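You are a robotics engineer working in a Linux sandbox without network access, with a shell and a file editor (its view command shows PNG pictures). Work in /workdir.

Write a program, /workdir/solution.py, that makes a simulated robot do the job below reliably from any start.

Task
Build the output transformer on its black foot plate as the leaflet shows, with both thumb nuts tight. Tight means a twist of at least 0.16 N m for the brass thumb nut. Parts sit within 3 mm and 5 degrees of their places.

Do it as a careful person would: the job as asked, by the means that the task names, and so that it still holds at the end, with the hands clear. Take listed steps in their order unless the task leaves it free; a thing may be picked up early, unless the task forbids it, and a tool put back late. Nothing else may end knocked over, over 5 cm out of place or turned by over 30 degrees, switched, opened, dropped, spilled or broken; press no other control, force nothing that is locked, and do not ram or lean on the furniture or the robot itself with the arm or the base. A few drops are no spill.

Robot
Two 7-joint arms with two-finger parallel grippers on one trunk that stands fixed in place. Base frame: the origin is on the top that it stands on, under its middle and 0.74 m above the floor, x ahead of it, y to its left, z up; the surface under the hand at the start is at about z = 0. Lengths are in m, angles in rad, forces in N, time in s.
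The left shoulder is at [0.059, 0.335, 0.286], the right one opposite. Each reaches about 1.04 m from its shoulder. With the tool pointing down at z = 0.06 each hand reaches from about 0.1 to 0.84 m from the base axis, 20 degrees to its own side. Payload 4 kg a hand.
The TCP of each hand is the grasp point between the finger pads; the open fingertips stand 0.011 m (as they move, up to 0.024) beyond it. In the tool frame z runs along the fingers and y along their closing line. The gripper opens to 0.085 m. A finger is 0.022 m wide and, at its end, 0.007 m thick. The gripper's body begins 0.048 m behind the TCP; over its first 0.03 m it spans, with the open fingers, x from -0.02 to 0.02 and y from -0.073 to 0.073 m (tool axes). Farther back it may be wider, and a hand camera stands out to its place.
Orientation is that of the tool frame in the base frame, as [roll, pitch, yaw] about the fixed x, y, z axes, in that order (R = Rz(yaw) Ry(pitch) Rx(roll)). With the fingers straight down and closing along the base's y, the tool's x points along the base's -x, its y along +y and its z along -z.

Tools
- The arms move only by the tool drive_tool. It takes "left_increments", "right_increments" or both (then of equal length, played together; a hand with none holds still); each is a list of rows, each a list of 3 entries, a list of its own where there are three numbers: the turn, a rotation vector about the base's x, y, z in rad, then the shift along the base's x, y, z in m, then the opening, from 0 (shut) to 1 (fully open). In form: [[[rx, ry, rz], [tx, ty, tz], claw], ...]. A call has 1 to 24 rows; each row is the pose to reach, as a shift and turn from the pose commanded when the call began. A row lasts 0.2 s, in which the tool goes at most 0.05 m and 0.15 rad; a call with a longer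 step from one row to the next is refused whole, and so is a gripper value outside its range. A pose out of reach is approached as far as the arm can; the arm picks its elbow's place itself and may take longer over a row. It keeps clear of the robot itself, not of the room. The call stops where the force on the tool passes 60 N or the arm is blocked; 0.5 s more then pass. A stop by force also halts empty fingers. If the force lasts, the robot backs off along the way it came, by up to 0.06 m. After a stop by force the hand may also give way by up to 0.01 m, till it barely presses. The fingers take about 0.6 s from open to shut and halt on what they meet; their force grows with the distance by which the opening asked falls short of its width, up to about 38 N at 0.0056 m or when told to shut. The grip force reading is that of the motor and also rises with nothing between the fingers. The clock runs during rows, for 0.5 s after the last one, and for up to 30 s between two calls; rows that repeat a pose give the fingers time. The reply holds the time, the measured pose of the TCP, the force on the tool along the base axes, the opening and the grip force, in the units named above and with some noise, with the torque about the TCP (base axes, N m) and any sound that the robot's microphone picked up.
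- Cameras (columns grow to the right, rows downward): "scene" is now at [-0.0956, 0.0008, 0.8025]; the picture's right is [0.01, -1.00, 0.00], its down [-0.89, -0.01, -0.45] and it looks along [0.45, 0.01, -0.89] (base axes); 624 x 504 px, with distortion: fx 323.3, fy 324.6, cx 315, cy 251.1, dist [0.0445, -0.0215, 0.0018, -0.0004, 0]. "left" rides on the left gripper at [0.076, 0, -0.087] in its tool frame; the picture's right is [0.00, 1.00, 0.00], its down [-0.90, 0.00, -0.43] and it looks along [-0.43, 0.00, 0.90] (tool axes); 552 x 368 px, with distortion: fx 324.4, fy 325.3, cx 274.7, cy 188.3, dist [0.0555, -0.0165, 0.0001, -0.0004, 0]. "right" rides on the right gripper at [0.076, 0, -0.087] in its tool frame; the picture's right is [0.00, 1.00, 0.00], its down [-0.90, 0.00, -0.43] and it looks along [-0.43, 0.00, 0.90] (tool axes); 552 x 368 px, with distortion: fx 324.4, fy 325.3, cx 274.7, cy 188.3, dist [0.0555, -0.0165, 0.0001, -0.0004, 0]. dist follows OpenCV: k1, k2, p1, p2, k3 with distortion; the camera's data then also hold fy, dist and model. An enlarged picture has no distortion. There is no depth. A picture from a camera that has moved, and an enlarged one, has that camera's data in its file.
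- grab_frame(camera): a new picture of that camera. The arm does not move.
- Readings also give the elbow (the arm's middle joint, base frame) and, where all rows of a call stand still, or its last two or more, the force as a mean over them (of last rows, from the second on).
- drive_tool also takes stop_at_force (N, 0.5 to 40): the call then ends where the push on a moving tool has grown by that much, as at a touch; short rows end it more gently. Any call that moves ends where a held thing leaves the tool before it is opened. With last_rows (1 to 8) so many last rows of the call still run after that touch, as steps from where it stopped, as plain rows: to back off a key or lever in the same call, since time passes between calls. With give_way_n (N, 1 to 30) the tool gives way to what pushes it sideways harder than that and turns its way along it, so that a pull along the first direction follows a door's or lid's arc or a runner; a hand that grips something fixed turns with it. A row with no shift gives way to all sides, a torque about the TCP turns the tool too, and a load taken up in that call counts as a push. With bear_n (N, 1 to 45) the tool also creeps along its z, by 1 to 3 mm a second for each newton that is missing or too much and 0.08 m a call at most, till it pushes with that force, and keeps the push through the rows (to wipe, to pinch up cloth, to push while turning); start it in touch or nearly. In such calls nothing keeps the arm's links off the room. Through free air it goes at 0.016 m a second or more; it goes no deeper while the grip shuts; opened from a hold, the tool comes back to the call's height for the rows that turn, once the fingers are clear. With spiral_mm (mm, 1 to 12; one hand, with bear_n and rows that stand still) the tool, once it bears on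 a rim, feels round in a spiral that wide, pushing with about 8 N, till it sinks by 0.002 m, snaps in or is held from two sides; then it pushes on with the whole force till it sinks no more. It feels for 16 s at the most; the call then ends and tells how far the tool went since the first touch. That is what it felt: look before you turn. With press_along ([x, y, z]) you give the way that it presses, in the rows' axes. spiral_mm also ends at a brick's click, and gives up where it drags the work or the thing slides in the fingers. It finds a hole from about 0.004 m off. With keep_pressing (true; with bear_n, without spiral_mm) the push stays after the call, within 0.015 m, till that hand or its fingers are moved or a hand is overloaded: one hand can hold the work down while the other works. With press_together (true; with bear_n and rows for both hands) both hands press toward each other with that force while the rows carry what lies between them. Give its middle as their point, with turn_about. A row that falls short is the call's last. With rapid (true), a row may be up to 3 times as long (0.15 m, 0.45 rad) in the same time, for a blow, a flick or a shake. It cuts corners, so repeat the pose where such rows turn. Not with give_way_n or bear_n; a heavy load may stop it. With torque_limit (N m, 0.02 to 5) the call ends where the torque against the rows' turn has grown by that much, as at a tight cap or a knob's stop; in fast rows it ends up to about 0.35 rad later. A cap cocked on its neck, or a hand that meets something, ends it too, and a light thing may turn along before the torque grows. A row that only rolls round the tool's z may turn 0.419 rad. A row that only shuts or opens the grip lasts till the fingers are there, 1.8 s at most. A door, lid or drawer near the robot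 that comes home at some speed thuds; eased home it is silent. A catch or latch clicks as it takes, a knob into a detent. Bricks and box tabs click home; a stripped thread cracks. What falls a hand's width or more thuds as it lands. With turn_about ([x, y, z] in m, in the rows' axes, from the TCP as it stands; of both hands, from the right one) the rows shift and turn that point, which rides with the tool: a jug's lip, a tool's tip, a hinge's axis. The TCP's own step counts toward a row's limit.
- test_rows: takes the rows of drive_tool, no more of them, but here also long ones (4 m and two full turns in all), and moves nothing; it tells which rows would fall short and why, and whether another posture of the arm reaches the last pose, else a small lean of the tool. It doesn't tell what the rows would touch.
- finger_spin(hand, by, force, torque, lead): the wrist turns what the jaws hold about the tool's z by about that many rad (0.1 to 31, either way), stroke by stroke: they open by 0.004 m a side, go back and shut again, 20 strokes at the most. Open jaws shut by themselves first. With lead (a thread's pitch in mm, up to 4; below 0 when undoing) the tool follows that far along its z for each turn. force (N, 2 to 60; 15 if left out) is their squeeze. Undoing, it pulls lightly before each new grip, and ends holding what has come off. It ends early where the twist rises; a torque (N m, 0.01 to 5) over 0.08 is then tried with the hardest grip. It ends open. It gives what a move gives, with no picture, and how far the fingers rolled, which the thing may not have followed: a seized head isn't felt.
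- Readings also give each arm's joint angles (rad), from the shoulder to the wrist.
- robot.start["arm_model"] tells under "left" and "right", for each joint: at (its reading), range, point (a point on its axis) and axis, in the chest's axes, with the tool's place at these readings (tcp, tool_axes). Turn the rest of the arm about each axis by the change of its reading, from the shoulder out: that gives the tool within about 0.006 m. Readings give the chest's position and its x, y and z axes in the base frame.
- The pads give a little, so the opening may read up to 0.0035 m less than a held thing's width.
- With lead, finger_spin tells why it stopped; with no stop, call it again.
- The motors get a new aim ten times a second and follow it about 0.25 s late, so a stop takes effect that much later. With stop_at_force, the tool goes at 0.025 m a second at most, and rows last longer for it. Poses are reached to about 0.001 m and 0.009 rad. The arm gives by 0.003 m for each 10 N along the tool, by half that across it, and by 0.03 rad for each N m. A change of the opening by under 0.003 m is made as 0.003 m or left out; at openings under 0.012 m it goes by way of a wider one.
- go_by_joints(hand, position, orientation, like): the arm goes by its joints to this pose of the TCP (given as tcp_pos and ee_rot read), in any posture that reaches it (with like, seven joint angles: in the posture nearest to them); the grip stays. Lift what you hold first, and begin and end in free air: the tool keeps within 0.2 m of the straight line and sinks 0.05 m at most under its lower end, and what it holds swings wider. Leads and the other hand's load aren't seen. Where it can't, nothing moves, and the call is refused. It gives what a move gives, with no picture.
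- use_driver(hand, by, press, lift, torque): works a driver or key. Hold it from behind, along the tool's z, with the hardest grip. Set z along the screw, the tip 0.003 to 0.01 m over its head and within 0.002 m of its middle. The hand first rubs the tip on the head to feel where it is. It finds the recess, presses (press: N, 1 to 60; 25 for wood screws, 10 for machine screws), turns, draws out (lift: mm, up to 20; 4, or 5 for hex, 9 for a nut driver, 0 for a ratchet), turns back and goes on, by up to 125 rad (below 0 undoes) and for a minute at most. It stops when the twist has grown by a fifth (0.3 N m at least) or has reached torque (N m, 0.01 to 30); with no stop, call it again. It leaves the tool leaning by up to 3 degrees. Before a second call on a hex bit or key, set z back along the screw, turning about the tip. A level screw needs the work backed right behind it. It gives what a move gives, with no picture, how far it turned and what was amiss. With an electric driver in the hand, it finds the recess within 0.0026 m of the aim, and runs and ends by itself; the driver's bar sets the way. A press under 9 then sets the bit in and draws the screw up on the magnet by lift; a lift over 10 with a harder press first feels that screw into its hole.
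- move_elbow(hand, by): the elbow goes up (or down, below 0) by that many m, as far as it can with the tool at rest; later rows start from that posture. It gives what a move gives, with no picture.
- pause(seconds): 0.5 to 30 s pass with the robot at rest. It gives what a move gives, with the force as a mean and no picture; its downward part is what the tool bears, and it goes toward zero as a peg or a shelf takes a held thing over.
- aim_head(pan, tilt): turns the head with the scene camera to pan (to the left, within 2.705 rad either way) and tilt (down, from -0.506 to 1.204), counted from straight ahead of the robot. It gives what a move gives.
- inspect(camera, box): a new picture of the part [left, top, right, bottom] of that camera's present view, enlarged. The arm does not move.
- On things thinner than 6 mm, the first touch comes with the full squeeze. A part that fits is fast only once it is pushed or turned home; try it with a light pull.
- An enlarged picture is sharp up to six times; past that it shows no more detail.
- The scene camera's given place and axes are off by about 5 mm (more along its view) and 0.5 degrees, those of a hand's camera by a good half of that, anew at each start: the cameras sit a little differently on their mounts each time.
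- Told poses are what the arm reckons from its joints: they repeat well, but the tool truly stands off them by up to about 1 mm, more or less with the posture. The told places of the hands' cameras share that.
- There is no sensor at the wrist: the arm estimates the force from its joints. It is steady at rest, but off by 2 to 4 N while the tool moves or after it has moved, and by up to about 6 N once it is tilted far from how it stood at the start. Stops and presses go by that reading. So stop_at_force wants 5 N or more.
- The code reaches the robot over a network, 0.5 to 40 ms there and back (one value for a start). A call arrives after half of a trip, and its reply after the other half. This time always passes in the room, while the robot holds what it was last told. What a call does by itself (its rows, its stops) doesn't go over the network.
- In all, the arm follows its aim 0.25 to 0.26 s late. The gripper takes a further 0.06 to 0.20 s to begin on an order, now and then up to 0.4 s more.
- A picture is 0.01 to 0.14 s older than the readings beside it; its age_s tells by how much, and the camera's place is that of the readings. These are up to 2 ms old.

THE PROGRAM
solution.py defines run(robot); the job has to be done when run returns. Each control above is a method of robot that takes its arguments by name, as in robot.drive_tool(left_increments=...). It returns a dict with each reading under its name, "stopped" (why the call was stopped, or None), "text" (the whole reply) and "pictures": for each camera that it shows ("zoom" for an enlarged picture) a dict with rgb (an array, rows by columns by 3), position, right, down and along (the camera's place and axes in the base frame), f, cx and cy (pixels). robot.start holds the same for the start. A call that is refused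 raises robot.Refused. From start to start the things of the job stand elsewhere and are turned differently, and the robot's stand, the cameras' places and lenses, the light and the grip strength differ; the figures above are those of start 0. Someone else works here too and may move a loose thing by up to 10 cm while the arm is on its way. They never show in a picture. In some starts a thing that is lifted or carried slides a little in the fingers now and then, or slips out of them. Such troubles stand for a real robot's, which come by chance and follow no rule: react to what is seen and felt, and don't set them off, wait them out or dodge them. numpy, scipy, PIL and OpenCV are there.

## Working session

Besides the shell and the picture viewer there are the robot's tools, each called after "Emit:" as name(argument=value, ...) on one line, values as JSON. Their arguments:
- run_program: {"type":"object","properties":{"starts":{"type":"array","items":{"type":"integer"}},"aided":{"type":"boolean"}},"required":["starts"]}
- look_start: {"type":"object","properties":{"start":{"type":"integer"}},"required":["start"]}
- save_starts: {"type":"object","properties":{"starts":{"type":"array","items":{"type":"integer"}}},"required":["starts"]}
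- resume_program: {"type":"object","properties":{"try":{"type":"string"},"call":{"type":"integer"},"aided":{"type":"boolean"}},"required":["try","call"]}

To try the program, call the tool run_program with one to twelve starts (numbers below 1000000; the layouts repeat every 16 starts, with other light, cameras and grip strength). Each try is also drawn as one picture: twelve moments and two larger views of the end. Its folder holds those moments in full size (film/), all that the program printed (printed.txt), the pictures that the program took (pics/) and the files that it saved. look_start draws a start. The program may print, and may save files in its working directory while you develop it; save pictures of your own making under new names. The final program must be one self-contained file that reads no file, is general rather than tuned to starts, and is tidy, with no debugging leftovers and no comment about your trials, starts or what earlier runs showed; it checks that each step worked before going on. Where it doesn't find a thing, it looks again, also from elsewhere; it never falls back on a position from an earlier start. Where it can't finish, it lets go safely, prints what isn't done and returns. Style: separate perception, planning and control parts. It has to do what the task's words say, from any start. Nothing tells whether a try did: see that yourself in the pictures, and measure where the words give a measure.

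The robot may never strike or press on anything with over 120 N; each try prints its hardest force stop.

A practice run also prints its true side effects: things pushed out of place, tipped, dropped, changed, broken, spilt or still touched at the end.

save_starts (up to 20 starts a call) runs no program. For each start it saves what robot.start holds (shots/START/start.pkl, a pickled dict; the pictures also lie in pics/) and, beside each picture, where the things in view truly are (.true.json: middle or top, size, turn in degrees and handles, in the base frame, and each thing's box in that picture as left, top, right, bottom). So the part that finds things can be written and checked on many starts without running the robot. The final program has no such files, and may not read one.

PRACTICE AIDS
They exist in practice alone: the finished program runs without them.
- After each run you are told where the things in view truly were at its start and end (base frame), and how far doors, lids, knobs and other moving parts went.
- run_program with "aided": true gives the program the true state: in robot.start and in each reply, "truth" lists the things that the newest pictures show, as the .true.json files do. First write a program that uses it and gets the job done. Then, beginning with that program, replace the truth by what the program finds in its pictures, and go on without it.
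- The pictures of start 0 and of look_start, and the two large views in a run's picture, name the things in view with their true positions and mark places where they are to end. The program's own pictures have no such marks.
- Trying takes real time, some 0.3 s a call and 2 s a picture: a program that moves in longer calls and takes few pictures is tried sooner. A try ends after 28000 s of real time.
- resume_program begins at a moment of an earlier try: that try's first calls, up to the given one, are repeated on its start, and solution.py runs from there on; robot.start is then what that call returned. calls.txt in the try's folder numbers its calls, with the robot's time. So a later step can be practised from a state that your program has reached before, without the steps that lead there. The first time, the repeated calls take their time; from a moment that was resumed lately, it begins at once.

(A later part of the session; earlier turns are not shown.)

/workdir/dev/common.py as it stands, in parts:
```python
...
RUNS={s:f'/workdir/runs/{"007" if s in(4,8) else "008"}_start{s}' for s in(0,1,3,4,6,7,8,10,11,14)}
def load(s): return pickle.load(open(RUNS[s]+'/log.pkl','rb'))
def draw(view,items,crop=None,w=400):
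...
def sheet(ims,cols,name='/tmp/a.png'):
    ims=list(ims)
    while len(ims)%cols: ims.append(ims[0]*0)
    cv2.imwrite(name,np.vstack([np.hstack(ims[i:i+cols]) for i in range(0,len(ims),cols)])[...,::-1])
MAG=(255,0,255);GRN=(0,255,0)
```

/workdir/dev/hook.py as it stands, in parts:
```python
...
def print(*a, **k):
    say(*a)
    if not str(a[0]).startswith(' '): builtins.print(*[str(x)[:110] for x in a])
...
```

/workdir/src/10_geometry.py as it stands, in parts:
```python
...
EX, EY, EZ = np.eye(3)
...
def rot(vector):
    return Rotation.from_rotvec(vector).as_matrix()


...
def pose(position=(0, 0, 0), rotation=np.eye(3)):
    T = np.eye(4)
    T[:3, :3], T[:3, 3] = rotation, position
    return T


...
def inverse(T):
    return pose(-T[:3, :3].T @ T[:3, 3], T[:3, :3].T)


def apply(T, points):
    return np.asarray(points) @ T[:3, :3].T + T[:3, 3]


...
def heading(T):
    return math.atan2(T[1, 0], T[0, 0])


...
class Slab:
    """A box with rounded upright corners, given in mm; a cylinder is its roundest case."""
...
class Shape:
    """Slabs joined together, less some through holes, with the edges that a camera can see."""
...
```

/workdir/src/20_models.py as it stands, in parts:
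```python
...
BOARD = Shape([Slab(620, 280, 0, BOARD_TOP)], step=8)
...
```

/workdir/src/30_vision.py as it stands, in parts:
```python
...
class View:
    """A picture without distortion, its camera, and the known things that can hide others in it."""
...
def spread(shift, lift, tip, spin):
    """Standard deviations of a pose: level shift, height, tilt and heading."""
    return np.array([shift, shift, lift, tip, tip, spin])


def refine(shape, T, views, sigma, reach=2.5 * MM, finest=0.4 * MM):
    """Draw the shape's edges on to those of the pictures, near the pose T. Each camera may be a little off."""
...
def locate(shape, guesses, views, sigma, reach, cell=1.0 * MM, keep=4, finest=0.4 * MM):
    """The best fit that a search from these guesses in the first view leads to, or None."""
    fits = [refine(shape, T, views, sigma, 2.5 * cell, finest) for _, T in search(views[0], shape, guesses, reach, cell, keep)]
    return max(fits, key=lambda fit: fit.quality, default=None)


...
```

View /tmp/a.png

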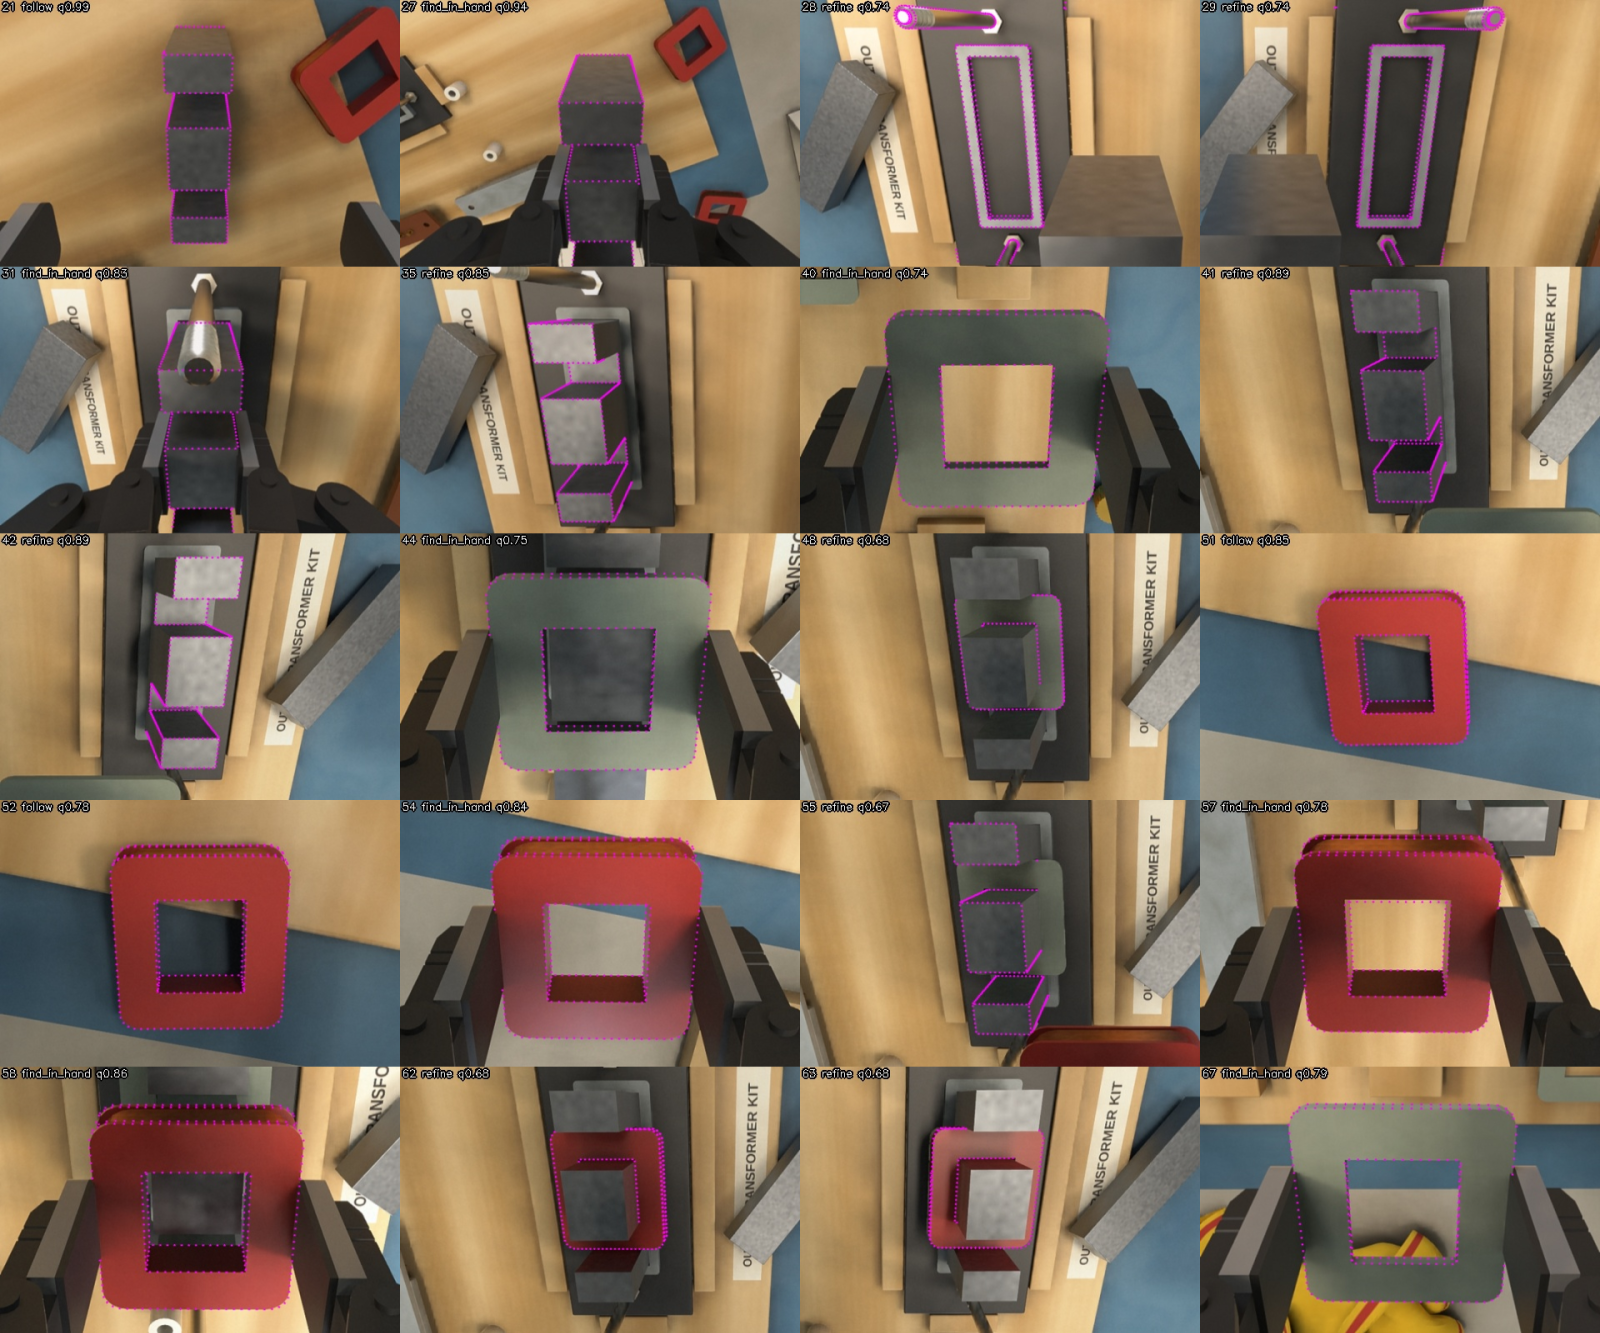

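```bash
cd /workdir; cat > dev/room.py <<'E'
exec(open('/workdir/dev/common.py').read())
ims=[]
LEAF=Shape([Slab(420,297,-2,0,y=148.5)],step=10)
for s in RUNS:
    d=load(s); L=d['log']; B=pose(d['B'],rot(EZ*-np.pi/2))
    v=View([l for l in L if l['tag']=='wide'][0]['pic'])
    fb=refine(BOARD,B,[v],spread(.02,.02,.02,.02),0.015,0.003)
    v.camera=B@inverse(fb.T)@v.camera
    fs=[]
    for x,y in((0,0.178),(-0.6,0.12)):
        f=locate(LEAF,[B@pose([x,y,0.007],rot(EZ*a)@rot(EX*1.05)) for a in np.arange(-.6,.61,.03)],[v],np.array([.02,.02,.002,.01,.01,.05]),0.09,0.006,3,0.003); fs.append(f)
        P=inverse(B)@f.T; print(s,'leaf',round(f.quality,2),f.count,P[:3,3]*1e3,'lean %.2f yaw %.2f'%(math.asin(P[2,1]),heading(P)),end='   ')
    print([(np.round(apply(inverse(B),t['centre']),3),t['yaw'],t['size']) for t in d['truth'] if 'leaflet' in t['name'] and 'transformer' not in t['name']])
    W=Shape([Slab(1000,2,0,2,y=1)],step=20)
    if s in(0,1,3,4,7,14): ims.append(draw(v,[(BOARD,B,MAG),(LEAF,fs[0].T,MAG),(LEAF,fs[1].T,MAG),(W,B@pose([.66,0,0],rot(EZ*-np.pi/2)),GRN),(W,B@pose([.385,0,0],rot(EZ*-np.pi/2)),GRN),(W,B@pose([-.385,0,0],rot(EZ*-np.pi/2)),GRN)],w=530))
sheet(ims,3)
E
python dev/room.py
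```

```text
0 leaf 0.99 186 [ 15.74 169.7   12.85] lean 1.03 yaw -0.04   0 leaf 0.98 180 [-596.82  117.52   13.93] lean 1.03 yaw -0.00   []
1 leaf 0.99 186 [-34.76 162.96  12.71] lean 1.03 yaw -0.01   1 leaf 0.98 215 [-595.69  118.04   13.61] lean 1.04 yaw -0.01   []
3 leaf 0.99 216 [-12.95 166.95  13.27] lean 1.03 yaw -0.02   3 leaf 0.85 186 [-594.84  117.94   13.61] lean 1.04 yaw -0.00   []
4 leaf 0.99 216 [-27.93 159.71  13.26] lean 1.04 yaw -0.02   4 leaf 0.84 184 [-595.24  118.35   12.73] lean 1.04 yaw -0.00   []
6 leaf 0.99 186 [ 16.4  175.73  12.86] lean 1.03 yaw -0.02   6 leaf 0.98 210 [-594.8   118.13   13.58] lean 1.04 yaw -0.01   []
7 leaf 0.99 186 [ -9.91 183.48  14.13] lean 1.03 yaw 0.01   7 leaf 0.82 180 [-595.84  118.98   11.84] lean 1.04 yaw -0.00   []
8 leaf 1.0 188 [  6.24 173.67  14.57] lean 1.03 yaw -0.03   8 leaf 0.71 156 [-595.79  120.17   11.99] lean 1.04 yaw -0.00   [(array([-0.6 ,  0.22,  0.13]), -90.0, [0.42, 0.193, 0.265])]
10 leaf 1.0 218 [ 18.   170.45  15.87] lean 1.04 yaw -0.08   10 leaf 0.78 171 [-596.08  119.06   11.36] lean 1.05 yaw -0.00   [(array([-0.6 ,  0.22,  0.13]), -90.0, [0.42, 0.193, 0.265])]
11 leaf 1.0 186 [  0.45 170.38  15.98] lean 1.04 yaw 0.00   11 leaf 0.98 215 [-597.5   117.56   13.4 ] lean 1.05 yaw -0.00   []
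14 leaf 1.0 186 [ -0.02 172.96  13.46] lean 1.03 yaw 0.00   14 leaf 0.98 215 [-595.95  117.35   12.62] lean 1.04 yaw -0.01   []
```

View /tmp/a.png

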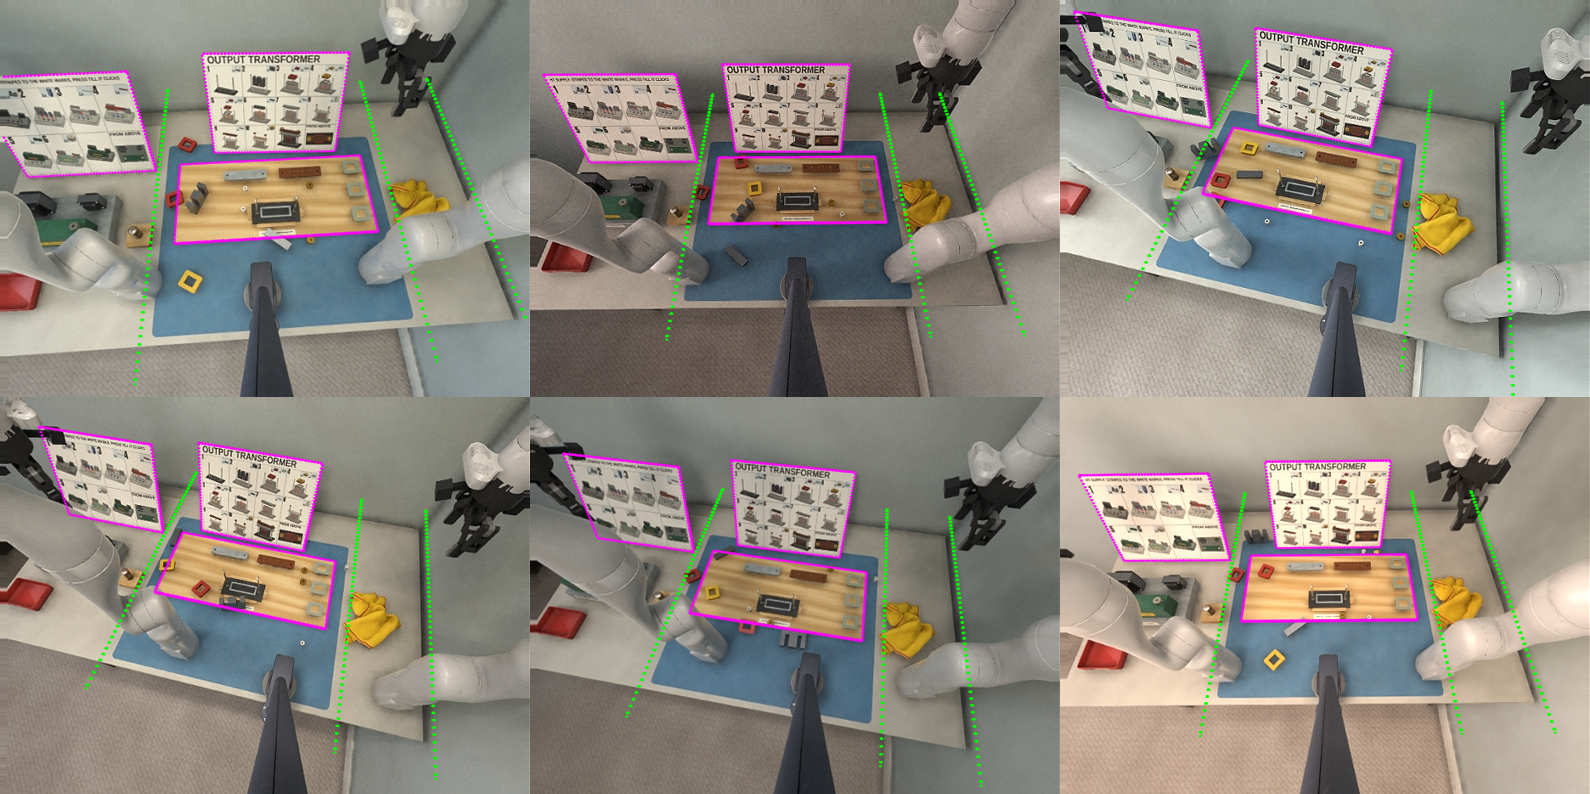

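```bash
cd /workdir && wc -l src/*.py dev/*.py && cat build.sh
```

```text
  237 src/10_geometry.py
  125 src/20_models.py
  254 src/30_vision.py
  115 src/35_world.py
   66 src/40_kinematics.py
  219 src/45_planner.py
  117 src/50_arm.py
  310 src/60_builder.py
   31 dev/aided.py
   36 dev/base0.py
   17 dev/cal.py
   12 dev/chk.py
   21 dev/common.py
   10 dev/fits.py
   62 dev/hook.py
    8 dev/m2.py
   21 dev/m3.py
   83 dev/meas.py
   13 dev/mount.py
   16 dev/room.py
   10 dev/showlog.py
   37 dev/t1.py
   55 dev/t2.py
   27 dev/t3.py
    6 dev/tri.py
 1908 total
#!/bin/bash
# build.sh [extra files]: concatenates src/*.py (and extras) into solution.py
cd /workdir; cat src/*.py "$@" > solution.py; python -m py_compile solution.py && wc -l solution.py
```

```bash
cd /workdir && cat src/00*.py src/10_geometry.py src/20_models.py
```

```text
import copy
import functools
import itertools
import math

import cv2
import numpy as np
from scipy.optimize import least_squares
from scipy.spatial.transform import Rotation

MM = 0.001
EX, EY, EZ = np.eye(3)


# ======================================================================================
# Geometry: poses are 4 x 4 matrices, lengths are in metres
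# ======================================================================================

def unit(v):
    v = np.asarray(v, float)
    return v / np.maximum(np.linalg.norm(v, axis=-1, keepdims=True), 1e-12)


def norm(v):
    return float(np.linalg.norm(v))


def rot(vector):
    return Rotation.from_rotvec(vector).as_matrix()


def rotvec(matrix):
    return Rotation.from_matrix(matrix[:3, :3]).as_rotvec()


def pose(position=(0, 0, 0), rotation=np.eye(3)):
    T = np.eye(4)
    T[:3, :3], T[:3, 3] = rotation, position
    return T


def turn(vector):
    return pose(rotation=rot(vector))


def inverse(T):
    return pose(-T[:3, :3].T @ T[:3, 3], T[:3, :3].T)


def apply(T, points):
    return np.asarray(points) @ T[:3, :3].T + T[:3, 3]


def shifted(T, shift):
    return pose(T[:3, 3] + shift, T[:3, :3])


def nudged(T, step):
    """T shifted by step[:3] and turned about its own origin by step[3:], in base axes."""
    return pose(T[:3, 3] + step[:3], rot(step[3:]) @ T[:3, :3])


def difference(A, B):
    """The step with which nudged(B, step) is A."""
    return np.r_[A[:3, 3] - B[:3, 3], rotvec(A[:3, :3] @ B[:3, :3].T)]


def swing(a, b):
    """The smallest rotation that takes the direction a to the direction b."""
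    axis = np.cross(unit(a), unit(b))
    return rot(unit(axis) * math.atan2(norm(axis), unit(a) @ unit(b)))


def angle_between(a, b):
    return math.acos(np.clip(unit(a) @ unit(b), -1, 1))


def heading(T):
    return math.atan2(T[1, 0], T[0, 0])


def tilt_of(tool):
    """How far a tool leans from pointing straight down."""
    return angle_between(tool[:3, 2], -EZ)


def grid(*axes):
    return np.stack(np.meshgrid(*axes, indexing="ij"), -1).reshape(-1, len(axes))


class Slab:
    """A box with rounded upright corners, given in mm; a cylinder is its roundest case."""

    def __init__(self, length, width, bottom, top, radius=0.0, x=0.0, y=0.0, outlined=True):
        self.centre = np.array([x, y, (bottom + top) / 2]) * MM
        self.half = np.array([length, width, top - bottom]) * MM / 2
        self.radius = radius * MM
        self.outlined = outlined
        self.round = radius * 2 >= max(length, width)

    def side_distance(self, points):
        """Signed distance of the points from the outline, seen along z."""
        a = np.abs(points[..., 0] - self.centre[0]) - self.half[0] + self.radius
        b = np.abs(points[..., 1] - self.centre[1]) - self.half[1] + self.radius
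        return np.hypot(np.maximum(a, 0), np.maximum(b, 0)) + np.minimum(np.maximum(a, b), 0) - self.radius

    def distance(self, points):
        """Signed distance of the points from the surface."""
        side, end = self.side_distance(points), np.abs(points[..., 2] - self.centre[2]) - self.half[2]
        return np.hypot(np.maximum(side, 0), np.maximum(end, 0)) + np.minimum(np.maximum(side, end), 0)

    def rim(self, step):
        """Points round the outline at mid height, and the outward normals there."""
        inner = self.half[:2] - self.radius
        points, normals = [], []
        for k in range(4):
            out = np.round([math.cos(k * math.pi / 2), math.sin(k * math.pi / 2)])
            along = np.array([-out[1], out[0]])
            reach = abs(along @ inner)
            count = int(round(2 * reach / step))
            for s in (np.arange(count) + 0.5) / max(count, 1):
                points.append(out * self.half[:2] + along * reach * (2 * s - 1))
                normals.append(out)
            count = max(6 if self.round else 1, int(round(self.radius * math.pi / 2 / step))) if self.radius else 0
            for s in (np.arange(count) + 0.5) / max(count, 1):
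                normal = out * math.cos(s * math.pi / 2) + along * math.sin(s * math.pi / 2)
                points.append((out + along) * inner + normal * self.radius)
                normals.append(normal)
        flat = np.zeros((len(points), 1))
        return np.hstack([points, flat]) + self.centre, np.hstack([normals, flat])

    def heights(self, step):
        count = max(1, int(round(2 * self.half[2] / step)))
        return ((np.arange(count) + 0.5) / count * 2 - 1) * self.half[2]

    def creases(self, step):
        """Points on the edges, each with the normals of the two faces that meet there."""
        points, normals = self.rim(step)
        found = [(points + s * self.half[2] * EZ, normals, np.tile(s * EZ, (len(points), 1))) for s in (-1, 1)]
        if not self.radius:
            z = self.heights(step)[:, None]
            for sx, sy in itertools.product((-1, 1), repeat=2):
                corner = self.centre + self.half * [sx, sy, 0]
                found.append((corner + z * EZ, np.tile(sx * EX, (len(z), 1)), np.tile(sy * EY, (len(z), 1))))
        return [np.vstack(column) for column in zip(*found)]

    def limbs(self, eye, step):
        """Points on the two lines along which a cylinder turns away from the eye."""
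        dx, dy = eye[:2] - self.centre[:2]
        if math.hypot(dx, dy) < 2 * self.radius:
            return np.zeros((0, 3))
        spread = math.acos(self.radius / math.hypot(dx, dy))
        z = self.heights(step)[:, None]
        angles = math.atan2(dy, dx) + np.array([-spread, spread])
        return np.vstack([self.centre + self.radius * np.array([math.cos(a), math.sin(a), 0]) + z * EZ
                          for a in angles])


def cylinder(diameter, bottom, top, x=0.0, y=0.0, outlined=True):
    return Slab(diameter, diameter, bottom, top, diameter / 2, x, y, outlined)


class Shape:
    """Slabs joined together, less some through holes, with the edges that a camera can see."""

    def __init__(self, solids, holes=(), step=2.0):
        self.solids, self.holes, self.step = list(solids), list(holes), step * MM
        self.low = np.min([s.centre - s.half for s in self.solids], axis=0)
        self.high = np.max([s.centre + s.half for s in self.solids], axis=0)
        self.corners = grid(*zip(self.low, self.high))
        self.reach = float(np.linalg.norm(self.corners, axis=1).max())
        self.points, self.tangents = self.edges([s for s in self.solids + self.holes if s.outlined])
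        self.skin = self.edges(self.solids)[0]

    def edges(self, slabs):
        """Points and tangents on those edges of the slabs that are edges of the whole."""
        drawn = [s.creases(self.step) for s in slabs]
        points, first, second = [np.vstack(column) for column in zip(*drawn)] if drawn else np.zeros((3, 0, 3))
        filled = sum(self.distance(points + 0.1 * MM * (a * first + b * second)) < 0
                     for a, b in itertools.product((-1, 1), repeat=2))
        real = filled % 2 == 1
        return points[real], np.cross(first, second)[real]

    def distance(self, points):
        d = self.solids[0].distance(points)
        for solid in self.solids[1:]:
            d = np.minimum(d, solid.distance(points))
        for hole in self.holes:
            d = np.maximum(d, -hole.side_distance(points))
        return d

    def touches(self, points, margin):
        """Whether any of the points is nearer to this shape than the margin."""
        near = points[((points > self.low - margin) & (points < self.high + margin)).all(axis=1)]
        return len(near) > 0 and self.distance(near).min() < margin

    def hides(self, points, eye):
        """Which of the points have this shape between them and the eye (all in its own frame)."""
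        rays = eye - points
        rays = np.where(np.abs(rays) < 1e-9, 1e-9, rays)
        length = np.linalg.norm(rays, axis=1)
        hidden = np.zeros(len(points), bool)
        for solid in self.solids:
            a = (solid.centre - solid.half - points) / rays
            b = (solid.centre + solid.half - points) / rays
            enter = np.maximum(np.minimum(a, b).max(axis=1), 0.3 * MM / length)
            leave = np.minimum(np.maximum(a, b).min(axis=1), 1)
            cut = np.flatnonzero((leave > enter) & ~hidden)
            if len(cut):
                t = enter[cut, None] + (leave - enter)[cut, None] * np.linspace(0.03, 0.97, 9)
                samples = points[cut, None] + t[..., None] * rays[cut, None]
                d = solid.distance(samples)
                for hole in self.holes:
                    d = np.maximum(d, -hole.side_distance(samples))
                hidden[cut] = (d < -0.02 * MM).any(axis=1)
        return hidden

    def edges_seen_from(self, eye):
        points, tangents = [self.points], [self.tangents]
        for solid in self.solids:
            if solid.round and solid.outlined:
                limbs = solid.limbs(eye, self.step)
                limbs = limbs[self.distance(limbs) > -0.05 * MM]
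                points.append(limbs)
                tangents.append(np.tile(EZ, (len(limbs), 1)))
        points, tangents = np.vstack(points), np.vstack(tangents)
        seen = ~self.hides(points, eye)
        return points[seen], tangents[seen]


def collide(first, A, second, B, margin):
    """Whether two shapes at the poses A and B are nearer to each other than the margin."""
    relative = inverse(B) @ A
    if norm(np.maximum(np.maximum(second.low - relative[:3, 3], relative[:3, 3] - second.high), 0)) > first.reach + margin:
        return False
    return (second.touches(apply(relative, first.skin), margin)
            or first.touches(apply(inverse(relative), second.skin), margin))


# ======================================================================================
# Models of the kit, the bench and the hand (slabs and depths in mm)
# ======================================================================================

SIDES = (-1, 1)
STUD_X = 58
STUD_TOP = 118
BOARD_TOP = 9

# The foot plate's frame lies on the table under its middle, x along the line of the studs.
FOOT = Shape(
    [Slab(150, 70, 9, 15)]
    + [Slab(94.8, 5, 15, 20, y=s * 14.9) for s in SIDES] + [Slab(5, 24.8, 15, 20, x=s * 44.9) for s in SIDES]
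    + [Slab(126, 13, 9, 15, y=s * 41.5, outlined=False) for s in SIDES]
    + [Slab(13, 46, 9, 15, x=s * 81.5, outlined=False) for s in SIDES]
    + [cylinder(11, 15, 20, x=s * STUD_X, outlined=False) for s in SIDES]
    + [cylinder(5.9, 20, STUD_TOP - 1.5, x=s * STUD_X) for s in SIDES]
    + [cylinder(3.6, STUD_TOP - 1.5, STUD_TOP, x=s * STUD_X) for s in SIDES], step=2.5)

BOARD = Shape([Slab(620, 280, 0, BOARD_TOP)], step=8)
LEAFLET = Shape([Slab(420, 310, -2, 0, y=155)], step=10)
TABLE = Shape([Slab(3000, 3000, -100, 0, outlined=False)], step=500)
WALL = Shape([Slab(3000, 400, 0, 2000, y=200, outlined=False)], step=500)
MAST = Shape([Slab(140, 52, 0, 110, x=2), cylinder(104, 0, 20), Slab(70, 50, 110, 650, x=-10)], step=10)
ARM_BASE = Shape([cylinder(94, 0, 220), cylinder(130, 220, 350)], step=10)

UPRIGHT, ON_END, ON_SIDE, INVERTED = np.eye(3), rot(EY * math.pi / 2), rot(EX * math.pi / 2), rot(EX * math.pi)


class Kind:
    """A sort of part. Its frame lies in its middle, x along its length and z up as it is built in.

    closings: the axes along which the jaws can close on it
    depths:   the most and the least that the fingertips may reach past its middle
    rests:    the ways it can lie, each with the number of quarter turns that then stand it upright
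    lean:     how far the tool may lean while it is built in
    """

    def __init__(self, name, shape, closings, depths, rests, lean=0.3, two_faced=True, turned=False):
        self.name, self.shape, self.closings, self.rests = name, shape, closings, rests
        self.depths = np.arange(depths[0], depths[1] - 0.01, -max(1.5, (depths[0] - depths[1]) / 6)) * MM
        self.lean, self.turned = lean, turned
        self.size = shape.high - shape.low
        spins = [rot(EZ * a) for a in np.radians(np.arange(0, 360, 15 if turned else 180))]
        self.faces = [UPRIGHT, INVERTED] if two_faced else [UPRIGHT]
        self.symmetries = [pose(rotation=spin @ face) for face in self.faces for spin in spins]

    def turns_left(self, T):
        """How many quarter turns a part that lies like this is from upright."""
        ups = np.array([S[:3, :3].T @ T[2, :3] for S in self.symmetries])
        return max(self.rests, key=lambda rest: (ups @ rest[0][2]).max())[1]

    def nearest(self, T, other):
        """Of the poses that look the same as T, the one most like another."""
        alike = max((T @ S for S in self.symmetries), key=lambda P: np.trace(P[:3, :3].T @ other[:3, :3]))
        return pose(T[:3, 3], swing(other[:3, 2], alike[:3, 2]) @ other[:3, :3]) if self.turned else alike

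    def height(self, rotation):
        """How high its middle lies over a level surface."""
        return float(-(self.shape.skin @ rotation[2]).min())


BOBBIN = Shape([Slab(54, 48, 4, 5.5, 5), Slab(52, 46, -4, 4, 5, outlined=False), Slab(54, 48, -5.5, -4, 5)],
               [Slab(29.2, 25.2, -5.5, 5.5)])
STUD_HOLES = [cylinder(6.9, -2, 2, x=s * STUD_X) for s in SIDES]

CORE = Kind("core",
            Shape([Slab(84, 24, -28, -14), Slab(28, 24, -14, 28)] + [Slab(14, 24, -14, 28, x=s * 35) for s in SIDES]),
            (EY, EZ), (4, -14), [(UPRIGHT, 0), (ON_END, 1), (ON_SIDE, 2), (INVERTED, 2)], two_faced=False)
WASHER = Kind("washer", Shape([Slab(54, 48, -1, 1, 5)], [Slab(29.2, 25.2, -1, 1)]), (EY,), (5, 0.5), [(UPRIGHT, 0)])
RED_COIL, YELLOW_COIL = (Kind(name, BOBBIN, (EY, EX), (4, -2), [(UPRIGHT, 0), (ON_END, 1), (ON_SIDE, 1)])
                         for name in ("red coil", "yellow coil"))
BAR = Kind("core bar", Shape([Slab(84, 24, -7, 7)]), (EY, EZ), (5, -4), [(UPRIGHT, 0), (ON_END, 1), (ON_SIDE, 2)])
CLAMP = Kind("clamp", Shape([Slab(140, 34, -2, 2, 3)] + [Slab(80, 3.5, -8, -2, y=s * 15, outlined=False) for s in SIDES],
                            STUD_HOLES, step=2.5), (EY,), (7, 2.5), [(UPRIGHT, 0)], two_faced=False)
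SPACER = Kind("spacer", Shape([cylinder(14, -8, 8)], [cylinder(6.8, -8, 8)], step=1.0),
              (EY,), (6, -1.5), [(UPRIGHT, 0), (ON_SIDE, 1)], lean=0.85, turned=True)
TERMINAL = Kind("terminal board",
                Shape([Slab(140, 36, -2, 2, 3)] + [cylinder(5, 2, 8, x=x, outlined=False) for x in range(-35, 36, 14)],
                      STUD_HOLES, step=2.5), (EY,), (7.5, 1.5), [(UPRIGHT, 0)], two_faced=False)
NUT = Kind("thumb nut", Shape([cylinder(23.4, -7, 7)], [cylinder(6.4, -7, 7)], step=1.2),
           (EY,), (5, -1), [(UPRIGHT, 0), (ON_SIDE, 1)], lean=0.05, turned=True)


class Step:
    """A step of the leaflet: the part, its middle over the foot plate, and the top of what it is slid on to."""

    def __init__(self, kind, height, guide_top, x=0):
        self.kind = kind
        self.seat = pose([x * MM, 0, height * MM])
        self.travel = max(0.0, (guide_top - height) * MM - kind.shape.low[2]) if guide_top else 0.0


STEPS = [Step(CORE, 43, 20),
         Step(WASHER, 30, 71), Step(RED_COIL, 36.5, 71),
         Step(WASHER, 43, 71), Step(YELLOW_COIL, 49.5, 71),
         Step(WASHER, 56, 71), Step(RED_COIL, 62.5, 71),
         Step(BAR, 78, None), Step(CLAMP, 87, STUD_TOP),
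         *(Step(SPACER, 97, STUD_TOP, s * STUD_X) for s in SIDES),
         Step(TERMINAL, 107, STUD_TOP),
         *(Step(NUT, 116, STUD_TOP, s * STUD_X) for s in SIDES)]

FULL_OPENING = 0.085
PALM = Shape([Slab(40, 146, -95, -47), cylinder(76, -140, -93), Slab(24, 40, -122, -79, x=-42),
              Slab(37, 32, -116, -79, x=80), Slab(125, 90, -175, -138, 20, x=18)], step=6)


def fingertip(opening):
    """How far the fingertips stand beyond the TCP: they swing on an arc as they close."""
    return (24.6 - 55 * (1 - math.sqrt(1 - ((opening / MM / 2 - 4.5) / 57.15) ** 2))) * MM


@functools.cache
def _fingers(opening_mm):
    half, tip = opening_mm / 2, fingertip(opening_mm * MM) / MM
    slabs = [Slab(22, 7, tip - 37.5, tip, y=s * (half + 3.5)) for s in SIDES]
    slabs += [Slab(15, 6, tip - 38, tip - 6, y=s * (half + 10)) for s in SIDES]
    slabs += [Slab(36, 32, -47, tip - 37.5, y=s * (half + 16)) for s in SIDES]
    return Shape(slabs, step=3)


def fingers(opening):
    return _fingers(round(min(opening, FULL_OPENING) / MM))cat: 'src/00*.py': No such file or directory
```

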